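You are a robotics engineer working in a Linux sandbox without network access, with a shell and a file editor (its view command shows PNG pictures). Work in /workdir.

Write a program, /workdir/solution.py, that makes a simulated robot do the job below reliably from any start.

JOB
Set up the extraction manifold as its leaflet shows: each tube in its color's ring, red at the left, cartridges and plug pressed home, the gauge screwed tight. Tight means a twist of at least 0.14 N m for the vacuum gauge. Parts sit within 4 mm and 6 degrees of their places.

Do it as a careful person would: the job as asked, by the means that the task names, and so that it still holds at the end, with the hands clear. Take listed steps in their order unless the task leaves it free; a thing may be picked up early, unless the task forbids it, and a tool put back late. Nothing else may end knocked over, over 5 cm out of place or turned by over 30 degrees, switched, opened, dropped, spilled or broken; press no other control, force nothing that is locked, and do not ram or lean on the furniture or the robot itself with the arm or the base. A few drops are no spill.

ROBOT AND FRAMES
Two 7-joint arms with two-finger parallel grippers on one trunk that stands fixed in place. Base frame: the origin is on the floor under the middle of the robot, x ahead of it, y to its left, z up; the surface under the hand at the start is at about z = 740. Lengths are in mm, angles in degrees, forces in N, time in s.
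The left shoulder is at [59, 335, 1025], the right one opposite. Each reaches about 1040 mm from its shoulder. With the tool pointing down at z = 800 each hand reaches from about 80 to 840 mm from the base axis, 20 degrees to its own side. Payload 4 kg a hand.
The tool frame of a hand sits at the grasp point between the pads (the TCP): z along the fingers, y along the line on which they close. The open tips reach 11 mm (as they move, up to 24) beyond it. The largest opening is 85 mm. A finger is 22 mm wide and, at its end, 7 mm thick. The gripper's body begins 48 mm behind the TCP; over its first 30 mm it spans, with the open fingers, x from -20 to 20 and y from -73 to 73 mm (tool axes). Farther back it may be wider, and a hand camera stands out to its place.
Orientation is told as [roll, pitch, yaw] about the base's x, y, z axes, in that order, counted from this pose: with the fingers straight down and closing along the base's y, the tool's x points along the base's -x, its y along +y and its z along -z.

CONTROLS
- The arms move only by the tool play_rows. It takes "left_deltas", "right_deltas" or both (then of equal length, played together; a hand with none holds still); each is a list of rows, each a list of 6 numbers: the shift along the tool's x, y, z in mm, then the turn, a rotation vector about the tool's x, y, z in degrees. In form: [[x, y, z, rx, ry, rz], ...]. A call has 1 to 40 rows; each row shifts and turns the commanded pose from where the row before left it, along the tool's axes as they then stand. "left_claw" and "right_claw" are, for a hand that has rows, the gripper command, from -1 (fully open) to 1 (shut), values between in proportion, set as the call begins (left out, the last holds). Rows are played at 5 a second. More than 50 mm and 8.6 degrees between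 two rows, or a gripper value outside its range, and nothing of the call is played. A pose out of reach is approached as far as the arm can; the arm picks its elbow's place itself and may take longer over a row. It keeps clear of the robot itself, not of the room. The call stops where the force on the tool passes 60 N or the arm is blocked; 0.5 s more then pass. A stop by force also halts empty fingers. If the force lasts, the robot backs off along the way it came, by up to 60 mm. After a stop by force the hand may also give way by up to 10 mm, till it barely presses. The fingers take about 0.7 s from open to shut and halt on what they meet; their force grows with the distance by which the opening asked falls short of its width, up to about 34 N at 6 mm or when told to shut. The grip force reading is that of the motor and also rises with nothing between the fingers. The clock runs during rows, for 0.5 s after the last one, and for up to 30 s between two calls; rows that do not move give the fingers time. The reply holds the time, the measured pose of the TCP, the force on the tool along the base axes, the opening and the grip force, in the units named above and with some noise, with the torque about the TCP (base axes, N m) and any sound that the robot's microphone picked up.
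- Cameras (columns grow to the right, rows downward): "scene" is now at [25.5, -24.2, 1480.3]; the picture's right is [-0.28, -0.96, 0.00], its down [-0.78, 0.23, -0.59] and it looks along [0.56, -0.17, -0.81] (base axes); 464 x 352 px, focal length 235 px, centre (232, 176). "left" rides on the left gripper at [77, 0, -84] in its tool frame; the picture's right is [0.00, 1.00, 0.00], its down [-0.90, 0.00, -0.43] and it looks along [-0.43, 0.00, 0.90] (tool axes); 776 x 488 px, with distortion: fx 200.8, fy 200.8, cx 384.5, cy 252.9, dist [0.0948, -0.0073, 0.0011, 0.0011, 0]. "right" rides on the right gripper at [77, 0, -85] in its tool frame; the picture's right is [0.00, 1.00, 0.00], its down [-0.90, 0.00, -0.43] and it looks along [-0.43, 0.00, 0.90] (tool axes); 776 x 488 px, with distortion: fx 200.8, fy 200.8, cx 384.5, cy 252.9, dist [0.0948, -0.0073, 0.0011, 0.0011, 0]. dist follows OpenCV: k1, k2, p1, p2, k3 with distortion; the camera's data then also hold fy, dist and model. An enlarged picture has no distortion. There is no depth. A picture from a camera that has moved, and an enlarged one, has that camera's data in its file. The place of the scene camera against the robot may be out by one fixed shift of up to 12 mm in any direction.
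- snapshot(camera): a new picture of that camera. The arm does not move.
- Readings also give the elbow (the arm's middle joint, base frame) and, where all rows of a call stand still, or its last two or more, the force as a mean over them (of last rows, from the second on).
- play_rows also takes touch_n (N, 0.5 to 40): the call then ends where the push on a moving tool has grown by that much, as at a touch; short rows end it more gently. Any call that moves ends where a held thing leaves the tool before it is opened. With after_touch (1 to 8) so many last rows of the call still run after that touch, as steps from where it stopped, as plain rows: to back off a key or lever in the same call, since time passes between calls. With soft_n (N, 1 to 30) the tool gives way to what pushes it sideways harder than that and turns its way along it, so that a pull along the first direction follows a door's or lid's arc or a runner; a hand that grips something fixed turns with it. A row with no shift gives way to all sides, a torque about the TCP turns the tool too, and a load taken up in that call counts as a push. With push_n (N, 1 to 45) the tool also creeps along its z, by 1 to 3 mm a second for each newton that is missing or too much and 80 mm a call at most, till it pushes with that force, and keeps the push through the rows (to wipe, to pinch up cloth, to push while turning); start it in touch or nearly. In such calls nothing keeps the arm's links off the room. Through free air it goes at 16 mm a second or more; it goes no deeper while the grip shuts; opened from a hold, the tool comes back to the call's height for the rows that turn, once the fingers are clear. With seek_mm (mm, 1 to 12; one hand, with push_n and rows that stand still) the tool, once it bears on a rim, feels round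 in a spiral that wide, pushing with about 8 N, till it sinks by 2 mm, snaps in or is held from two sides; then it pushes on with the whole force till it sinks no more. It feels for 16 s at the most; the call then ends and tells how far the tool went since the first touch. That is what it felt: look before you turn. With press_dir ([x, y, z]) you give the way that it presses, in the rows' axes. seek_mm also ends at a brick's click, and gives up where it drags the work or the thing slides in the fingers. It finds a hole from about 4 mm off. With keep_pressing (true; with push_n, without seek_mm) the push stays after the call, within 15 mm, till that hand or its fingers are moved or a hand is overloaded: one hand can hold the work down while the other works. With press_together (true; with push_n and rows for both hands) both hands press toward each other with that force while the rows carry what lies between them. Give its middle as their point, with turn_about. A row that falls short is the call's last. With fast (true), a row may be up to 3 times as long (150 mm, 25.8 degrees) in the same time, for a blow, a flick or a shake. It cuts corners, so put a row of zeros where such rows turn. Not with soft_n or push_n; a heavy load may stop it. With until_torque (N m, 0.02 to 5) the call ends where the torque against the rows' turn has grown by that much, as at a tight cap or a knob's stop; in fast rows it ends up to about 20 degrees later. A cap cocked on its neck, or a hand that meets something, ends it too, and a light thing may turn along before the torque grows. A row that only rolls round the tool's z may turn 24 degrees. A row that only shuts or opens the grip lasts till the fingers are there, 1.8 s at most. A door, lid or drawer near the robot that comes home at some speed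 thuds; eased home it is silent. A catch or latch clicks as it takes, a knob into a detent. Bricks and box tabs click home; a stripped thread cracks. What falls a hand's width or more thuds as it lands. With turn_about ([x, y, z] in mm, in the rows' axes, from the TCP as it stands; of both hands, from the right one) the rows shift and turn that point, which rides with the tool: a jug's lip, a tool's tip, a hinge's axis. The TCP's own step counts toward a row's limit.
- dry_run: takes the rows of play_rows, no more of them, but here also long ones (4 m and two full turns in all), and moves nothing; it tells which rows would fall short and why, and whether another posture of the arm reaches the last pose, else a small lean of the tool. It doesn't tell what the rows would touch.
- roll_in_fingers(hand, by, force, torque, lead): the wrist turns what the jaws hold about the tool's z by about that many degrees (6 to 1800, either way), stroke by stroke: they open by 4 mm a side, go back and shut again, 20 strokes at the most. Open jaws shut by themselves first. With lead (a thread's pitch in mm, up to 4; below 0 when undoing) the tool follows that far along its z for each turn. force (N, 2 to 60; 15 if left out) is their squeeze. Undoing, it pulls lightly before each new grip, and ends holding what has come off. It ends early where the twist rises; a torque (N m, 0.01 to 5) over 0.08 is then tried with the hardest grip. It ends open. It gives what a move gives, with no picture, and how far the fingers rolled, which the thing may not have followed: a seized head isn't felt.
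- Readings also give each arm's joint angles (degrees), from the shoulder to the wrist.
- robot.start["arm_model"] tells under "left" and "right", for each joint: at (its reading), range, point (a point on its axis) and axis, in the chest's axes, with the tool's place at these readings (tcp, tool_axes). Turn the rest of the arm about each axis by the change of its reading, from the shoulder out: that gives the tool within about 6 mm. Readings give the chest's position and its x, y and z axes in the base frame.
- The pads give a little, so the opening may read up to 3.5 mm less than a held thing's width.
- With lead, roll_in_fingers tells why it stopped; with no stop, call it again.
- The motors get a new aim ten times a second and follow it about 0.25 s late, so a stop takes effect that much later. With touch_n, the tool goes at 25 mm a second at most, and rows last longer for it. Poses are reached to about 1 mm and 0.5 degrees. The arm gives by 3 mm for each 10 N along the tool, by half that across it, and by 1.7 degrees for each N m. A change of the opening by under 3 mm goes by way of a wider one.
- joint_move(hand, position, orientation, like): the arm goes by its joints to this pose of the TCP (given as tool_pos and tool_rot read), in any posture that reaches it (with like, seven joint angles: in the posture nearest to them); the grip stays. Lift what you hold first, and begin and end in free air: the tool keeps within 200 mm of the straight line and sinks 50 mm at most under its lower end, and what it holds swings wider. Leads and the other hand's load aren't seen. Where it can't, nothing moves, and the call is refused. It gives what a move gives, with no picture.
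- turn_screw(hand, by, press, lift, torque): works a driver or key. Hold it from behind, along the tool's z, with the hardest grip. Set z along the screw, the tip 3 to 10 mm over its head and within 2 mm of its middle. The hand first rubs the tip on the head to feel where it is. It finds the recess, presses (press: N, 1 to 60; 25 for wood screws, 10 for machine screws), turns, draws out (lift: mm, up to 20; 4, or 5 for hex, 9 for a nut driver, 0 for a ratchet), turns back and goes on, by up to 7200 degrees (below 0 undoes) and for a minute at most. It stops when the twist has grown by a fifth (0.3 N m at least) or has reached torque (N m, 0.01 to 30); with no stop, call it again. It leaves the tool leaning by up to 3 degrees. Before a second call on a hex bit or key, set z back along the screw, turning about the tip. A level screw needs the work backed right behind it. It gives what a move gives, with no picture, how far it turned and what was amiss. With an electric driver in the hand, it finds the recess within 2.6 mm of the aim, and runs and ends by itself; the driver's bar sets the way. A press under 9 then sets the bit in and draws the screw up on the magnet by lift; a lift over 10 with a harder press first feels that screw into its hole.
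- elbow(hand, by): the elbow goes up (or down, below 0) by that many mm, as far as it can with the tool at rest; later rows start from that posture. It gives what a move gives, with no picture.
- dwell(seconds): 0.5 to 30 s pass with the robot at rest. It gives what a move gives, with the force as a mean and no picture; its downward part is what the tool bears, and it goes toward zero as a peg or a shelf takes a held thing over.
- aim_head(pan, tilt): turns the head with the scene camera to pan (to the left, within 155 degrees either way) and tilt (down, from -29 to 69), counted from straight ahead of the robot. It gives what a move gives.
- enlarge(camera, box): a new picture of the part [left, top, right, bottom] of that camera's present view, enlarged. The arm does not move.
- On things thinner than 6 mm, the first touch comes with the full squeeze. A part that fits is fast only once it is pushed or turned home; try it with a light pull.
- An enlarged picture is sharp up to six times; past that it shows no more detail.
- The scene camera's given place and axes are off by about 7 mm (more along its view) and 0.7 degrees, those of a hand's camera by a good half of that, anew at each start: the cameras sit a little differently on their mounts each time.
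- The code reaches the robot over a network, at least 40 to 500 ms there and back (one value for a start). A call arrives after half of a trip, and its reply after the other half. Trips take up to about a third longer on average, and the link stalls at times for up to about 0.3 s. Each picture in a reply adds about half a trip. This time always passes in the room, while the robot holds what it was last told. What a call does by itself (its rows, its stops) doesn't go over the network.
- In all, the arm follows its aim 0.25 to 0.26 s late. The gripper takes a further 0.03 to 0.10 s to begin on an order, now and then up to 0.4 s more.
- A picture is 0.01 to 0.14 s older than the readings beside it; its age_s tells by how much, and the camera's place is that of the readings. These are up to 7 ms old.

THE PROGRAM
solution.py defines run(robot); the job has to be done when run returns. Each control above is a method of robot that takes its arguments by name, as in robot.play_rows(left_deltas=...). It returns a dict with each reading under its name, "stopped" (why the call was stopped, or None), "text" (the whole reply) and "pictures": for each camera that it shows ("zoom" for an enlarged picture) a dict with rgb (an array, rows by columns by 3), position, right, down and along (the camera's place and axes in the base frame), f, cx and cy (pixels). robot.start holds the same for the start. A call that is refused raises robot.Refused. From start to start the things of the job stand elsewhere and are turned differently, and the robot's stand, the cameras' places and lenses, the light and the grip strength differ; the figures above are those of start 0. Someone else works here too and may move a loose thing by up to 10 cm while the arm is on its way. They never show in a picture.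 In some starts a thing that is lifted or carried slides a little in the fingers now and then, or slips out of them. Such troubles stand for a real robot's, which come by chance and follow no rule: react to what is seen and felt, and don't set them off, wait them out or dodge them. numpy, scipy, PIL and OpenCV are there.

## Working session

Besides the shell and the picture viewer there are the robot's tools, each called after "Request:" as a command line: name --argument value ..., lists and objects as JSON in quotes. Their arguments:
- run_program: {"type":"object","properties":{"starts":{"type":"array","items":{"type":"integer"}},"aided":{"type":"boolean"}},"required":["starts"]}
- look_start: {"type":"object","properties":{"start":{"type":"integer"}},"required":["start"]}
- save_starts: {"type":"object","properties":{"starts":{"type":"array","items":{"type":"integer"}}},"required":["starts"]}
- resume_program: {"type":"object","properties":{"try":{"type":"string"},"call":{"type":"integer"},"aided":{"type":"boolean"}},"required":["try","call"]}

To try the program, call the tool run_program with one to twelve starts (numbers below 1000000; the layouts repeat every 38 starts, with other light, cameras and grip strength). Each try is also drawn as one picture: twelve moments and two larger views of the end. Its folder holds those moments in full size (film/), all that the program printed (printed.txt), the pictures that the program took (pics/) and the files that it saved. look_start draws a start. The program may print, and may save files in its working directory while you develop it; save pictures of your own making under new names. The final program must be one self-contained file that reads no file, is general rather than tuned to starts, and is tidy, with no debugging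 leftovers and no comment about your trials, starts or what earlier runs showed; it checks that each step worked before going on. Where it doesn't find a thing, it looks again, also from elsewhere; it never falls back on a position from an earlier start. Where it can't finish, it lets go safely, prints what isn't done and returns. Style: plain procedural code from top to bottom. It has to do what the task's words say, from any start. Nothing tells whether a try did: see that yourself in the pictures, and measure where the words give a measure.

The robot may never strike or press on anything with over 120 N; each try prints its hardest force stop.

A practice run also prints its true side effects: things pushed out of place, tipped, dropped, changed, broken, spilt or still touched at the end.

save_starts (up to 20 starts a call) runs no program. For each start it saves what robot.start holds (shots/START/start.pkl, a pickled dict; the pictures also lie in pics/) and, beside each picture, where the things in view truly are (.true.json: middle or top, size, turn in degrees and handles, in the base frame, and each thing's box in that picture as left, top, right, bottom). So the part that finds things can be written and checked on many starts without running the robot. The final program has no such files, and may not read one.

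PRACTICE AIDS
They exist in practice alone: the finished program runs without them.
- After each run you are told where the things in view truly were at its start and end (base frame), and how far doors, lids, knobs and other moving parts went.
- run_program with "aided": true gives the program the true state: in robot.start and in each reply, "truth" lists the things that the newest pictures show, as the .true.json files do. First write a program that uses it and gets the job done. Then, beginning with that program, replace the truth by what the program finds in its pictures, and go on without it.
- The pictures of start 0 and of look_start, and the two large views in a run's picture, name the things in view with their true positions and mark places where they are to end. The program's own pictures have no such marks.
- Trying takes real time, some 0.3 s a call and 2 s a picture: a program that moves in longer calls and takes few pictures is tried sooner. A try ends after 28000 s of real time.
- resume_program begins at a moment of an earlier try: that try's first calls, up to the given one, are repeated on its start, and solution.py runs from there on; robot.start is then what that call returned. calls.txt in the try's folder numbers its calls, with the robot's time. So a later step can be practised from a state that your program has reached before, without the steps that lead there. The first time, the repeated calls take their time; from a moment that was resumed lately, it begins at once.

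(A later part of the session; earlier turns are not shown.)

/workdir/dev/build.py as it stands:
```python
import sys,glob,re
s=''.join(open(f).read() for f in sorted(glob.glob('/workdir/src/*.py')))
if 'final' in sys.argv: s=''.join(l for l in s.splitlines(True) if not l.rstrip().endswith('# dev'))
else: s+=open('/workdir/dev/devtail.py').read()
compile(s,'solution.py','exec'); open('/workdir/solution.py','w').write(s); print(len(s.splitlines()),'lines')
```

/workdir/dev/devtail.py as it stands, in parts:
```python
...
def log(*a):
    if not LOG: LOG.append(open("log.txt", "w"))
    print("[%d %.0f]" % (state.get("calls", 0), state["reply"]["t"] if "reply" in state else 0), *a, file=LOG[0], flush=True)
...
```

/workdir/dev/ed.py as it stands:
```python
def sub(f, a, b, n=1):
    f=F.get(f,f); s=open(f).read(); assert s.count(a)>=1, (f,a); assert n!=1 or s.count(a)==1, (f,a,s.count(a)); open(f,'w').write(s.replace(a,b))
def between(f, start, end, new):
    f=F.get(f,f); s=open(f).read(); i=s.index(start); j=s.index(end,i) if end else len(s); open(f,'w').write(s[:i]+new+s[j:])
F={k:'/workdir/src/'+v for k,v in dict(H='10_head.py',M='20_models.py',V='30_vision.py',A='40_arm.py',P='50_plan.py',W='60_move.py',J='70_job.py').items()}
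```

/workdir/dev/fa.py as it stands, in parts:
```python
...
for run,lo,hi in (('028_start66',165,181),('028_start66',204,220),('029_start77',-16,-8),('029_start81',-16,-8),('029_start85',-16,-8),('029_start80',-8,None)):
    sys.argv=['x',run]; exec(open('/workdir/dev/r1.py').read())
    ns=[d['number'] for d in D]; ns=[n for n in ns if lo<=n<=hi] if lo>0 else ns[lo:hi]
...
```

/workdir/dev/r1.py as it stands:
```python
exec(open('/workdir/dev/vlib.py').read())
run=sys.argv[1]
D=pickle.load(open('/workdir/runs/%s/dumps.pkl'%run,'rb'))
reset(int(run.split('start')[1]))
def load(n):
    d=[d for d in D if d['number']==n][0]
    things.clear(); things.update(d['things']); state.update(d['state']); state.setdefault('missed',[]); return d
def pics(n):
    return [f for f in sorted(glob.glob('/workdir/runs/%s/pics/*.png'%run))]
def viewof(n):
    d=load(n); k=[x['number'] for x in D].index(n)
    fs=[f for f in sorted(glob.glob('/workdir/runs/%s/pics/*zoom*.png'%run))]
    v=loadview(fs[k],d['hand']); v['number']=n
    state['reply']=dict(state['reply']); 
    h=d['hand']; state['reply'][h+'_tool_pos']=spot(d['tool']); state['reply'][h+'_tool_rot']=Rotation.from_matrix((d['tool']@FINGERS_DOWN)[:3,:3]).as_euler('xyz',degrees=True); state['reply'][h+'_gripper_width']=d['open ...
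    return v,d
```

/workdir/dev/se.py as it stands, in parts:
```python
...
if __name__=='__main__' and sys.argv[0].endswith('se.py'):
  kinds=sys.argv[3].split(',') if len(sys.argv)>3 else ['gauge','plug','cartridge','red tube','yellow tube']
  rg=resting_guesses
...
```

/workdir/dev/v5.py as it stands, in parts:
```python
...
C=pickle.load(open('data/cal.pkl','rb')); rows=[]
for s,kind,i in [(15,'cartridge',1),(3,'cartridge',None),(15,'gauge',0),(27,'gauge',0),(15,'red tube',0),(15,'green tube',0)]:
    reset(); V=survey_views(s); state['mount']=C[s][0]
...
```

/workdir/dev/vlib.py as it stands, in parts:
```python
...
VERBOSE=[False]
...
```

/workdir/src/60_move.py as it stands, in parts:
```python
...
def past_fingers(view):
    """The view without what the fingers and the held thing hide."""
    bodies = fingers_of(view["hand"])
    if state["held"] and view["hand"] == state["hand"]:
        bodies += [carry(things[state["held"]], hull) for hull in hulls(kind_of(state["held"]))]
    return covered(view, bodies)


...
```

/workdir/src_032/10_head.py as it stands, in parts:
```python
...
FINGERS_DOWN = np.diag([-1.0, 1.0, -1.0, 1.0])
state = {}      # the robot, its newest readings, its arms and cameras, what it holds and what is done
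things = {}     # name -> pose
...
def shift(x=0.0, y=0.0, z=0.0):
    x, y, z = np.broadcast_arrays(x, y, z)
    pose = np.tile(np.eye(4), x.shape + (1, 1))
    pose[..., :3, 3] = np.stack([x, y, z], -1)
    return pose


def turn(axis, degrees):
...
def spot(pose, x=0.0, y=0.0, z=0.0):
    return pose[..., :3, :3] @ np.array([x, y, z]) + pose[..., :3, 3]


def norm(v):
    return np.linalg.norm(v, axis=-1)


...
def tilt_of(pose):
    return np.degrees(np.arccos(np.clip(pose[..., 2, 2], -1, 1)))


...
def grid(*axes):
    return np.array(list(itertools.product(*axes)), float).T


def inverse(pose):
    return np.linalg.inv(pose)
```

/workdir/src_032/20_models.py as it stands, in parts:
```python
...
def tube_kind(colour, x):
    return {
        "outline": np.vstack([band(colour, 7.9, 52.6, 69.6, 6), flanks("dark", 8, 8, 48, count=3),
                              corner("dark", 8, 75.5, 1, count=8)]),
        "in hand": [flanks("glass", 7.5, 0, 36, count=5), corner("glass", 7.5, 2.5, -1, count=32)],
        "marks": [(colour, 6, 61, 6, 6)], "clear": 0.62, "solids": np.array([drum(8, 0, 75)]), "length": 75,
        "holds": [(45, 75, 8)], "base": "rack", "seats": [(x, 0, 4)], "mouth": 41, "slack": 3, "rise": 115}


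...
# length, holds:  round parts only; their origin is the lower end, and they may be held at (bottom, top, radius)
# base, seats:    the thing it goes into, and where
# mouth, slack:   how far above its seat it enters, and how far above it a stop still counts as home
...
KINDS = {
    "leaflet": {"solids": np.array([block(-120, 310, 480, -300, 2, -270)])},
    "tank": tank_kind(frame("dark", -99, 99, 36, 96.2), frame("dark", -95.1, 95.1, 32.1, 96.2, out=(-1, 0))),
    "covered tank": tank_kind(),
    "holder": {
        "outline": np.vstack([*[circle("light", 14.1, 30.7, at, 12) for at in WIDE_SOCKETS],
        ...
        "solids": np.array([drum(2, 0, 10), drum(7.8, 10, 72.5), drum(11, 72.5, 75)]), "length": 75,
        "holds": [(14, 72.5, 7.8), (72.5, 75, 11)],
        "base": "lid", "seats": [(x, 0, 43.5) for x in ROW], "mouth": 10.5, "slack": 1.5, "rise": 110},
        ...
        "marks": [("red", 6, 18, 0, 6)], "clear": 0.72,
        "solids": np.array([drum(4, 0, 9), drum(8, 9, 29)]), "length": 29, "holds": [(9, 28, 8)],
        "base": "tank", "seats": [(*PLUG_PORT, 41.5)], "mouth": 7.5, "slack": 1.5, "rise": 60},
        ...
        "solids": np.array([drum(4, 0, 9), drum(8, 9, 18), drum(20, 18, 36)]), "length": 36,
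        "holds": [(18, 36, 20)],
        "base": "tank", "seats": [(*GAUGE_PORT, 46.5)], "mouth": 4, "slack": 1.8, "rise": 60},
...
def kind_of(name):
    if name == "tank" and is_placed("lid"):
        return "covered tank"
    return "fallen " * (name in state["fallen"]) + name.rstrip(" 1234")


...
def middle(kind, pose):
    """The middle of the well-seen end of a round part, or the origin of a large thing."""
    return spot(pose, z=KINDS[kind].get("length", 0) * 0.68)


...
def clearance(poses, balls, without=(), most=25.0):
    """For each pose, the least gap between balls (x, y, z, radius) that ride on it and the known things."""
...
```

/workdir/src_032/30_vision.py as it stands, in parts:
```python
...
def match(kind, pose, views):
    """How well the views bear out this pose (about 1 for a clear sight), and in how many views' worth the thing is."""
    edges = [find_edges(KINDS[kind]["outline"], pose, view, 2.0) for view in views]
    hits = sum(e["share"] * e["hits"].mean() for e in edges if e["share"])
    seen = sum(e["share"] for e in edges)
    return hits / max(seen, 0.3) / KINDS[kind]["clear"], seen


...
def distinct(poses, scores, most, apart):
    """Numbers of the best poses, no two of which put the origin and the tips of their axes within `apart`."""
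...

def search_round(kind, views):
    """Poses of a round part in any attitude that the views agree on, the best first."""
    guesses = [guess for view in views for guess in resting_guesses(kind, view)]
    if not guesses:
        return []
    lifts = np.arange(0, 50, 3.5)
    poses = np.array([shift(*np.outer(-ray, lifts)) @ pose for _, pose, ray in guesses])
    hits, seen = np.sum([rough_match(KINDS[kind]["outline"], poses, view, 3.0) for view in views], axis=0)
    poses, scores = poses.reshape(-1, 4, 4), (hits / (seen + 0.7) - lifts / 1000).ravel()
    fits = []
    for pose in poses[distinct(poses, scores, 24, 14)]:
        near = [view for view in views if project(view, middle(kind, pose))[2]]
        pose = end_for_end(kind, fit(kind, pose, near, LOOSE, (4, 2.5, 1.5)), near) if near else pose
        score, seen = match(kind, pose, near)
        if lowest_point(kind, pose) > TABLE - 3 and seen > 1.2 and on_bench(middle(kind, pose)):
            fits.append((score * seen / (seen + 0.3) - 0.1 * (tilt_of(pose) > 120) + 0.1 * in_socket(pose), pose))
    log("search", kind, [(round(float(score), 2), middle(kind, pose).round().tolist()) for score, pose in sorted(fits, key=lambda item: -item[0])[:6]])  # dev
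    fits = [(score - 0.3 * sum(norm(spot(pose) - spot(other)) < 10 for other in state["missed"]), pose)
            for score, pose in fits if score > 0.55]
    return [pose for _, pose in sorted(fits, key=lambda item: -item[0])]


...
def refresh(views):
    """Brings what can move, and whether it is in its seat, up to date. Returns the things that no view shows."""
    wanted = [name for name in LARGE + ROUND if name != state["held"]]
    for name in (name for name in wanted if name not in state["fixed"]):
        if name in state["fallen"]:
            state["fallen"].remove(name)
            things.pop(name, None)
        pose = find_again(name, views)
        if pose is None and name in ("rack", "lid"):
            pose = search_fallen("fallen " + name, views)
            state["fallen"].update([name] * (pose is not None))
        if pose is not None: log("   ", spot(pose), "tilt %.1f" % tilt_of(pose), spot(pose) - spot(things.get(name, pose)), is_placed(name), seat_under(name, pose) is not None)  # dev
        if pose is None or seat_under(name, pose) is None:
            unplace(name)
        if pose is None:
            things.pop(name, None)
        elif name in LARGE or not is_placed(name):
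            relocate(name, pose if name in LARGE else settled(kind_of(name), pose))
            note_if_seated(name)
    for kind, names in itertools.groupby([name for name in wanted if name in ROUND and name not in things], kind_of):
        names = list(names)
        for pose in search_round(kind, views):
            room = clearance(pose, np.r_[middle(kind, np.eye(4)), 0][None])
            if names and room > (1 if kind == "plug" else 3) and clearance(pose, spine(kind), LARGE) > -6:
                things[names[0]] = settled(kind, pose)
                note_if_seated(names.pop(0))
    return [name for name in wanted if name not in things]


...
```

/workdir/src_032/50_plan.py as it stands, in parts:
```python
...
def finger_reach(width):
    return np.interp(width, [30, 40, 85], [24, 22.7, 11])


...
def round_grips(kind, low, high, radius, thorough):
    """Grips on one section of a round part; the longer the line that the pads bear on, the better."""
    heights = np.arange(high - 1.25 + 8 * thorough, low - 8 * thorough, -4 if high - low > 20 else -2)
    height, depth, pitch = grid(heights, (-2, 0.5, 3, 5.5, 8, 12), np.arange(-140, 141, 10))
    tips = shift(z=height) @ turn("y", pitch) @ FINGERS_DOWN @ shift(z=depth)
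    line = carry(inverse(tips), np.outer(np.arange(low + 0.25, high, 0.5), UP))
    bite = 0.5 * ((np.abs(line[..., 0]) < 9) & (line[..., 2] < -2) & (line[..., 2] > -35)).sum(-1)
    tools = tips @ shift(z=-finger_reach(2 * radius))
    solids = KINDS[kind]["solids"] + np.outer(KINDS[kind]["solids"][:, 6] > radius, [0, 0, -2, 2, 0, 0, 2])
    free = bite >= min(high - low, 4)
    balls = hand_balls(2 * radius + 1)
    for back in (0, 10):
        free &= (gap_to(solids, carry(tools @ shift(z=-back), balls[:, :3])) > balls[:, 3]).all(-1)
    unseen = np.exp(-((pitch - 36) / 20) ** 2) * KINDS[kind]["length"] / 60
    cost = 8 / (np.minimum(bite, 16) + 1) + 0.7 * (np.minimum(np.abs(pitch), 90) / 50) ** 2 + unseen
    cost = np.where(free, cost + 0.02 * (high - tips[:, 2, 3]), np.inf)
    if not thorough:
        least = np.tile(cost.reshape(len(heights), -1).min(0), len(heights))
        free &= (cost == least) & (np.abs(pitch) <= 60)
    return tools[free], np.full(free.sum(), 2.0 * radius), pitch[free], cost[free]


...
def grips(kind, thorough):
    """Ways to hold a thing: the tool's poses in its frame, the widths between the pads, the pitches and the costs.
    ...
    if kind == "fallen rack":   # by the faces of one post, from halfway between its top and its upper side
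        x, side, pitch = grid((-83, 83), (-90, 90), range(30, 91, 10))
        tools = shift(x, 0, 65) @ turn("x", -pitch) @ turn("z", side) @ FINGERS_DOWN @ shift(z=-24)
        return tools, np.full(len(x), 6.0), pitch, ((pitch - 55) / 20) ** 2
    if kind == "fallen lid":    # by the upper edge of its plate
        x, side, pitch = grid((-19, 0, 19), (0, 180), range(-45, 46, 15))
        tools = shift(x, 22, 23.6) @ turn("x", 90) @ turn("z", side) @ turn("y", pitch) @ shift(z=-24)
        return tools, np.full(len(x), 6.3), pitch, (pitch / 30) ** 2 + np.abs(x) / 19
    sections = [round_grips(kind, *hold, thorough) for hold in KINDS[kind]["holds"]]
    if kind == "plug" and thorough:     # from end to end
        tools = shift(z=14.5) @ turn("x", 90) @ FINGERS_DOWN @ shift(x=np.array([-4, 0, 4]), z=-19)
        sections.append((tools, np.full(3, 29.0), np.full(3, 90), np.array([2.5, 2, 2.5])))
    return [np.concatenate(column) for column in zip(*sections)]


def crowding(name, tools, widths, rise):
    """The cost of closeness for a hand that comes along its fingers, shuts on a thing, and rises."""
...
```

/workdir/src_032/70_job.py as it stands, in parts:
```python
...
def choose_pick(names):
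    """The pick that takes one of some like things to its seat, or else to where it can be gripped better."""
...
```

```bash
cd /workdir; cat > /tmp/e1.py <<'EOF'
exec(open('/workdir/dev/ed.py').read())
between('P','    sections = [round_grips','    return [np.concatenate(column) for column in zip(*sections)]','''    sections = [round_grips(kind, *hold, thorough) for hold in KINDS[kind]["holds"]]
    if thorough:
        low, high, depth = KINDS[kind]["faces"]
        x, depth = grid((-4, 0, 4), (depth, depth - 2.5))
        tips = shift(z=(low + high) / 2) @ turn("x", 90) @ FINGERS_DOWN @ shift(x, 0, depth)
        sections.append((tips @ shift(z=-finger_reach(high - low)), 0 * x + high - low, 0 * x + 90,
                         2 + np.abs(x) / 8 + (depth.max() - depth) / 2 + 3 * (kind != "plug")))
''')
sub('M','''"holds": [(45, 75, 8)], "base": "rack", "seats": [(x, 0, 4)], "mouth": 41, "slack": 3, "rise": 115}''',
'''"holds": [(45, 75, 8)], "faces": (0, 75, 5),
        "base": "rack", "seats": [(x, 0, 4)], "mouth": 41, "slack": 3, "rise": 115}''')
sub('M','''"holds": [(14, 72.5, 7.8), (72.5, 75, 11)],''','''"holds": [(14, 72.5, 7.8), (72.5, 75, 11)], "faces": (0, 75, 5),''')
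sub('M','''"length": 29, "holds": [(9, 28, 8)],''','''"length": 29, "holds": [(9, 28, 8)], "faces": (0, 29, 5),''')
sub('M','''"holds": [(18, 36, 20)],''','''"holds": [(18, 36, 20)], "faces": (18, 36, -10),''')
sub('M','''# base, seats: ''','''# faces:          or by two end faces: (bottom, top, how far the fingertips reach past the axis)
# base, seats: ''')
sub('P','''    cost = np.where(free, cost + 0.02 * (high - tips[:, 2, 3]), np.inf)
''','''    deep = -0.07 if kind == "gauge" else 0.02       # the heavy gauge is safer well inside the fingers
    cost = np.where(free, cost + deep * (high - tips[:, 2, 3]), np.inf)
''')
sub('V','''    lifts = np.arange(0, 50, 3.5)
''','''    lifts = np.arange(0, 110 if state["attempt"] > 1 else 50, 3.5)
''')
EOF
python /tmp/e1.py; python dev/build.py; cat > /tmp/t2.py <<'EOF'
import sys
for run,name in (('035_start124','gauge'),('035_start135','cartridge 3')):
    sys.argv=['x',run]; exec(open('/workdir/dev/r1.py').read())
    load(D[-1]['number']); state['attempt']=1
    t=time.time()
    try:
        p=choose_pick([name]); L=inverse(things[name])@p['tool']; print(run,p['cost'],p['hand'],p['width'],180-tilt_of(p['tool']),spot(L),time.time()-t)
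    except Setback as e: print(run,e,time.time()-t)
for run,name in (('035_start134','green tube'),('035_start139','yellow tube')):
    sys.argv=['x',run]; exec(open('/workdir/dev/r1.py').read())
    for ns in ([d['number'] for d in D][-16:-8],[d['number'] for d in D][-16:]):
        V=[past_fingers(viewof(n)[0]) for n in ns]; VERBOSE[0]=True; t=time.time()
        f=search_round(name,V); print([(spot(p,z=37.5),tilt_of(p)) for p in f[:3]],time.time()-t)
    VERBOSE[0]=False; refresh(V)
    try:
        p=choose_pick([name]); L=inverse(things[name])@p['tool']; print(run,p['cost'],p['hand'],p['width'],180-tilt_of(p['tool']),spot(L))
    except Exception as e: print(run,repr(e))
tools,widths,pitches,costs=grips('gauge',0)
for T,p,c in zip(tools,pitches,costs):
    if p in(0,-20,40): print(p,spot(T,z=22.7),round(c,2))
EOF
export OMP_NUM_THREADS=1 OPENBLAS_NUM_THREADS=1; python /tmp/t2.py
```

```text
1964 lines
035_start124 8.990325892295719 left 18.0 50.10638605752524 [-29.44 -17.    27.  ] 2.9459140300750732
035_start135 18.932826059767322 left 75.0 2.5004175506871036 [-8.6  4.  35.5] 6.267026901245117
search green tube [(1.03, [509.0, -192.0, 888.0]), (1.03, [509.0, -192.0, 888.0]), (0.99, [509.0, -191.0, 888.0]), (0.92, [509.0, -192.0, 888.0]), (0.46, [466.0, -212.0, 792.0]), (0.45, [482.0, -213.0, 793.0])]
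[(array([ 509.06, -191.7 ,  874.12]), np.float64(0.17062825039115226)), (array([ 508.99, -191.47,  874.23]), np.float64(0.9733373923530391)), (array([ 508.88, -191.06,  874.32]), np.float64(1.6737221631468429))] 1.1530039310455322
search green tube [(1.09, [509.0, -192.0, 888.0]), (1.08, [509.0, -191.0, 888.0]), (1.07, [509.0, -192.0, 888.0]), (0.99, [509.0, -192.0, 888.0]), (0.47, [506.0, -190.0, 887.0]), (0.46, [479.0, -229.0, 792.0])]
[(array([ 508.83, -191.35,  874.15]), np.float64(1.3983359580160224)), (array([ 508.72, -191.29,  874.3 ]), np.float64(1.1606035670476158)), (array([ 508.95, -191.54,  874.2 ]), np.float64(0.5249978945584082))] 2.5713188648223877
035_start134 2.1113360555730263 right 16.0 10.000000000000028 [-1.04  1.8  81.57]
search yellow tube [(0.7, [535.0, -197.0, 784.0]), (0.69, [535.0, -197.0, 784.0]), (0.69, [538.0, -200.0, 781.0]), (0.68, [537.0, -199.0, 782.0]), (0.68, [541.0, -201.0, 780.0]), (0.68, [555.0, -191.0, 788.0])]
[(array([ 521.55, -198.04,  784.34]), np.float64(90.08917957447221)), (array([ 521.66, -198.65,  784.64]), np.float64(91.07910545459967)), (array([ 526.63, -205.37,  775.84]), np.float64(68.87597326562775))] 1.9980931282043457
search yellow tube [(0.66, [537.0, -199.0, 782.0]), (0.66, [535.0, -198.0, 783.0]), (0.66, [538.0, -200.0, 781.0]), (0.65, [531.0, -145.0, 782.0]), (0.65, [532.0, -144.0, 781.0]), (0.63, [538.0, -203.0, 782.0])]
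[(array([ 524.73, -201.79,  777.21]), np.float64(70.82742679577785)), (array([ 521.6 , -199.46,  782.61]), np.float64(87.82230591534841)), (array([ 526.9 , -205.43,  775.5 ]), np.float64(67.94266428894174))] 4.5893261432647705
035_start139 KeyError('yellow tube')
-20.0 [-0.68  0.   20.63] -0.39
0.0 [ 0.    0.   20.75] -0.47
40.0 [ 1.29  0.   20.28] 0.72
-20.0 [ 0.17  0.   18.28] -0.64
0.0 [ 0.    0.   18.25] -0.73
40.0 [-0.32  0.   18.37] 0.38
-20.0 [ 1.03  0.   15.93] -0.82
0.0 [ 0.    0.   15.75] -0.92
40.0 [-1.93  0.   16.45] 0.16
-20.0 [ 1.88  0.   13.58] -0.99
0.0 [ 0.    0.   13.25] -1.1
40.0 [-3.54  0.   14.54] 0.02
-20.0 [ 2.74  0.   11.23] -1.15
0.0 [ 0.    0.   10.75] -1.27
40.0 [-5.14  0.   12.62] -0.11
-20.0 [4.1  0.   7.47] -1.41
0.0 [0.   0.   6.75] -1.55
40.0 [-7.71  0.    9.56] -0.33
```

```bash
cd /workdir; cat > /tmp/e1.py <<'EOF'
exec(open('/workdir/dev/ed.py').read())
sub('V','''    fits = []
    for pose in poses[distinct(poses, scores, 24, 14)]:''','''    scores[room_at_middle(kind, poses) < -1] = 0
    fits = []
    for pose in poses[distinct(poses, scores, 24, 14)]:''')
sub('V','''def search_round(kind, views):''','''def room_at_middle(kind, poses):
    return clearance(poses, np.r_[middle(kind, np.eye(4)), 0][None])


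def search_round(kind, views):''')
sub('V','''            room = clearance(pose, np.r_[middle(kind, np.eye(4)), 0][None])
''','''            room = room_at_middle(kind, pose)
''')
EOF
python /tmp/e1.py; python dev/build.py; cat > dev/dr.py <<'EOF'
# dr.py part n: replays the survey after each drop of run 035 and compares the dropped thing with the truth
import sys,glob,re
part,n=int(sys.argv[1]),int(sys.argv[2])
NAMES={'gauge':'vacuum gauge','plug':'vent plug','cartridge':'extraction cartridge',**{c+' tube':c+' collection tube' for c in ("red", "yellow", "green", "blue")}}
for r in sorted(glob.glob('/workdir/runs/035_*'))[part::n]:
    sys.argv=['x',r.split('/')[-1]]; exec(open('/workdir/dev/r1.py').read())
    for l in open(r+'/log.txt'):
        m=re.match(r'\[(\d+) .*SETBACK the (.*) has slipped',l)
        if not m: continue
        ns=[d['number'] for d in D if d['number']>int(m.group(1))][:8]; name=m.group(2)
        V=[past_fingers(viewof(k)[0]) for k in ns]; kind=kind_of(name)
        T=list({tuple(t['centre']):t for x in D if x['number'] in ns for t in x['truth'] if t['name']==NAMES[kind]}.values())
        line='%s %-12s'%(r[-3:],name)
        for attempt in (1,2):
            load(ns[-1]); state['attempt']=attempt; t=time.time(); missing=refresh(V)
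            if name in things:
                c=spot(things[name],z=KINDS[kind]['length']/2); x=min(T,key=lambda x:norm(c-x['centre'])); line+=' | err %.1f tilt %.0f/%.0f z %.0f %.1fs'%(norm(c-x['centre']),tilt_of(things[name]),x['tilt'],c[2],time.time()-t)
            else: line+=' | MISSING'
        print(line,flush=True)
EOF
export OMP_NUM_THREADS=1 OPENBLAS_NUM_THREADS=1; python dev/dr.py 0 2 > /tmp/a0 & python dev/dr.py 1 2 > /tmp/a1; wait; cat /tmp/a0 /tmp/a1
```

```text
1969 lines
116 blue tube    | err 1.2 tilt 90/90 z 752 1.8s | err 1.2 tilt 90/90 z 752 2.5s
116 cartridge 4  | err 1.3 tilt 88/87 z 749 1.4s | err 1.3 tilt 88/87 z 749 1.6s
116 plug         | err 1.2 tilt 81/90 z 749 1.4s | err 1.2 tilt 81/90 z 749 1.5s
124 gauge        | err 1.8 tilt 48/47 z 760 4.4s | err 1.8 tilt 48/47 z 760 13.4s
130 green tube   | err 1.4 tilt 72/68 z 767 2.7s | err 1.4 tilt 72/68 z 767 3.1s
130 gauge        | err 2.1 tilt 45/47 z 754 5.3s | err 2.1 tilt 45/47 z 754 10.7s
130 gauge        | err 1.0 tilt 170/171 z 762 4.6s | err 1.0 tilt 170/171 z 762 7.9s
134 green tube   | MISSING | err 0.6 tilt 0/0 z 874 1.9s
137 green tube   | err 0.7 tilt 0/0 z 782 1.5s | err 0.7 tilt 0/0 z 782 1.6s
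137 plug         | err 0.4 tilt 92/90 z 748 1.2s | err 0.4 tilt 92/90 z 748 1.3s
121 blue tube    | err 0.7 tilt 0/0 z 783 1.8s | err 0.7 tilt 0/0 z 783 2.5s
121 plug         | err 1.0 tilt 0/0 z 759 1.3s | err 1.0 tilt 0/0 z 759 1.6s
126 green tube   | err 1.0 tilt 0/0 z 782 1.6s | err 1.0 tilt 0/0 z 782 1.9s
126 cartridge 1  | MISSING | MISSING
132 blue tube    | err 1.4 tilt 0/0 z 782 1.6s | err 1.4 tilt 0/0 z 782 2.5s
132 gauge        | err 1.8 tilt 180/180 z 759 7.7s | err 1.8 tilt 180/180 z 759 12.5s
132 gauge        | err 1.7 tilt 180/180 z 759 5.2s | err 1.7 tilt 180/180 z 759 7.9s
135 cartridge 3  | err 0.5 tilt 88/87 z 754 2.4s | err 0.5 tilt 88/87 z 754 2.8s
139 yellow tube  | MISSING | MISSING
```

```bash
cd /workdir; ls; wc -l src/*.py
```

```text
data
dev
pics
runs
shots
solution.py
src
src_018
src_020
src_022
src_023
src_027
src_028
src_032
src_old
start0
truth.txt
  101 src/10_head.py
  290 src/20_models.py
  500 src/30_vision.py
   81 src/40_arm.py
  317 src/50_plan.py
  197 src/60_move.py
  451 src/70_job.py
 1937 total
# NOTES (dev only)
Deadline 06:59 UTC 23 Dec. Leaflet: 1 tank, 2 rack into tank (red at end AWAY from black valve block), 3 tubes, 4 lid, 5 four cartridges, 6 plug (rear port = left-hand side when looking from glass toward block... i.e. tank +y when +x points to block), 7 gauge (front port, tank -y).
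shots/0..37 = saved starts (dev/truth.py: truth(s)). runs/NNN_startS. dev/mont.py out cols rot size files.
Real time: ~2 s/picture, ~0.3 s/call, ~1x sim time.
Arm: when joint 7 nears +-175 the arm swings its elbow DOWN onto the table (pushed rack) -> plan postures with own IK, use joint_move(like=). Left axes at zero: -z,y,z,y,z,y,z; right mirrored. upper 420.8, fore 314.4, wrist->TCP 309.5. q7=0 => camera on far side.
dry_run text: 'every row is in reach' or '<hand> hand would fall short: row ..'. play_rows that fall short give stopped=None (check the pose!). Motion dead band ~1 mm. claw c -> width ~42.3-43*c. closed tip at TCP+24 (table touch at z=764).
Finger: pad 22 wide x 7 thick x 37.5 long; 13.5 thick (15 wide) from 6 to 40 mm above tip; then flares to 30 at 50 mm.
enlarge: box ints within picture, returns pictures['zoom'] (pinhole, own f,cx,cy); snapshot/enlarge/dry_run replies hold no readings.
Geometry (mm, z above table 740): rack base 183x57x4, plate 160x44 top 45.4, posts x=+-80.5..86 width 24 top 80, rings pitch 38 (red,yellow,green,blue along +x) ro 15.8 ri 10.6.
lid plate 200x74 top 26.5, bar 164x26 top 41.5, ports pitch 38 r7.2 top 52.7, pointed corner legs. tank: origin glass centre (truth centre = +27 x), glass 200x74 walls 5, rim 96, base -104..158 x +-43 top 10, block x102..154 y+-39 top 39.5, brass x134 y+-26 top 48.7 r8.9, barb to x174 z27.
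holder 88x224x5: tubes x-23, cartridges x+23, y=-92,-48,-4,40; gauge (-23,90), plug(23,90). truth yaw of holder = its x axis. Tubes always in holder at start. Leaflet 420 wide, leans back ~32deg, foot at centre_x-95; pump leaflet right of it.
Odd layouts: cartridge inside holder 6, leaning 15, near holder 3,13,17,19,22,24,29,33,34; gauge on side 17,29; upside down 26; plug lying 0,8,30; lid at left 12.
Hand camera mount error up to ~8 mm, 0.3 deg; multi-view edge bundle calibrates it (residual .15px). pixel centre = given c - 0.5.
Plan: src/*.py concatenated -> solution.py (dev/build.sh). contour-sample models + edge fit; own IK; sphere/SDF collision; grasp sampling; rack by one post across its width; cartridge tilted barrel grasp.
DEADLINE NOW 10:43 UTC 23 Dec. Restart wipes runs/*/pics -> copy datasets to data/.
Commanded pose persists between calls (track it; stiction +-0.8 mm). Vertical tool reach: ~700 mm horizontal from shoulder (57,+-334) -> tilted grips needed. joint_move may be Refused.
Exp (dev/xlib.py, x1, x2; start 7): rack by post (tip 22 below post top) works, 1.1 N, seats at z=14. tube bottom seats z=18. lid origin seats z=77 (1.9 N), port top 131.
cartridge: flange grip works, first contact 2 mm in port, 'heard: snap' at ~10 N, seated bottom z=120.5; flange slides at ~17 N with 20 N grip.
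```

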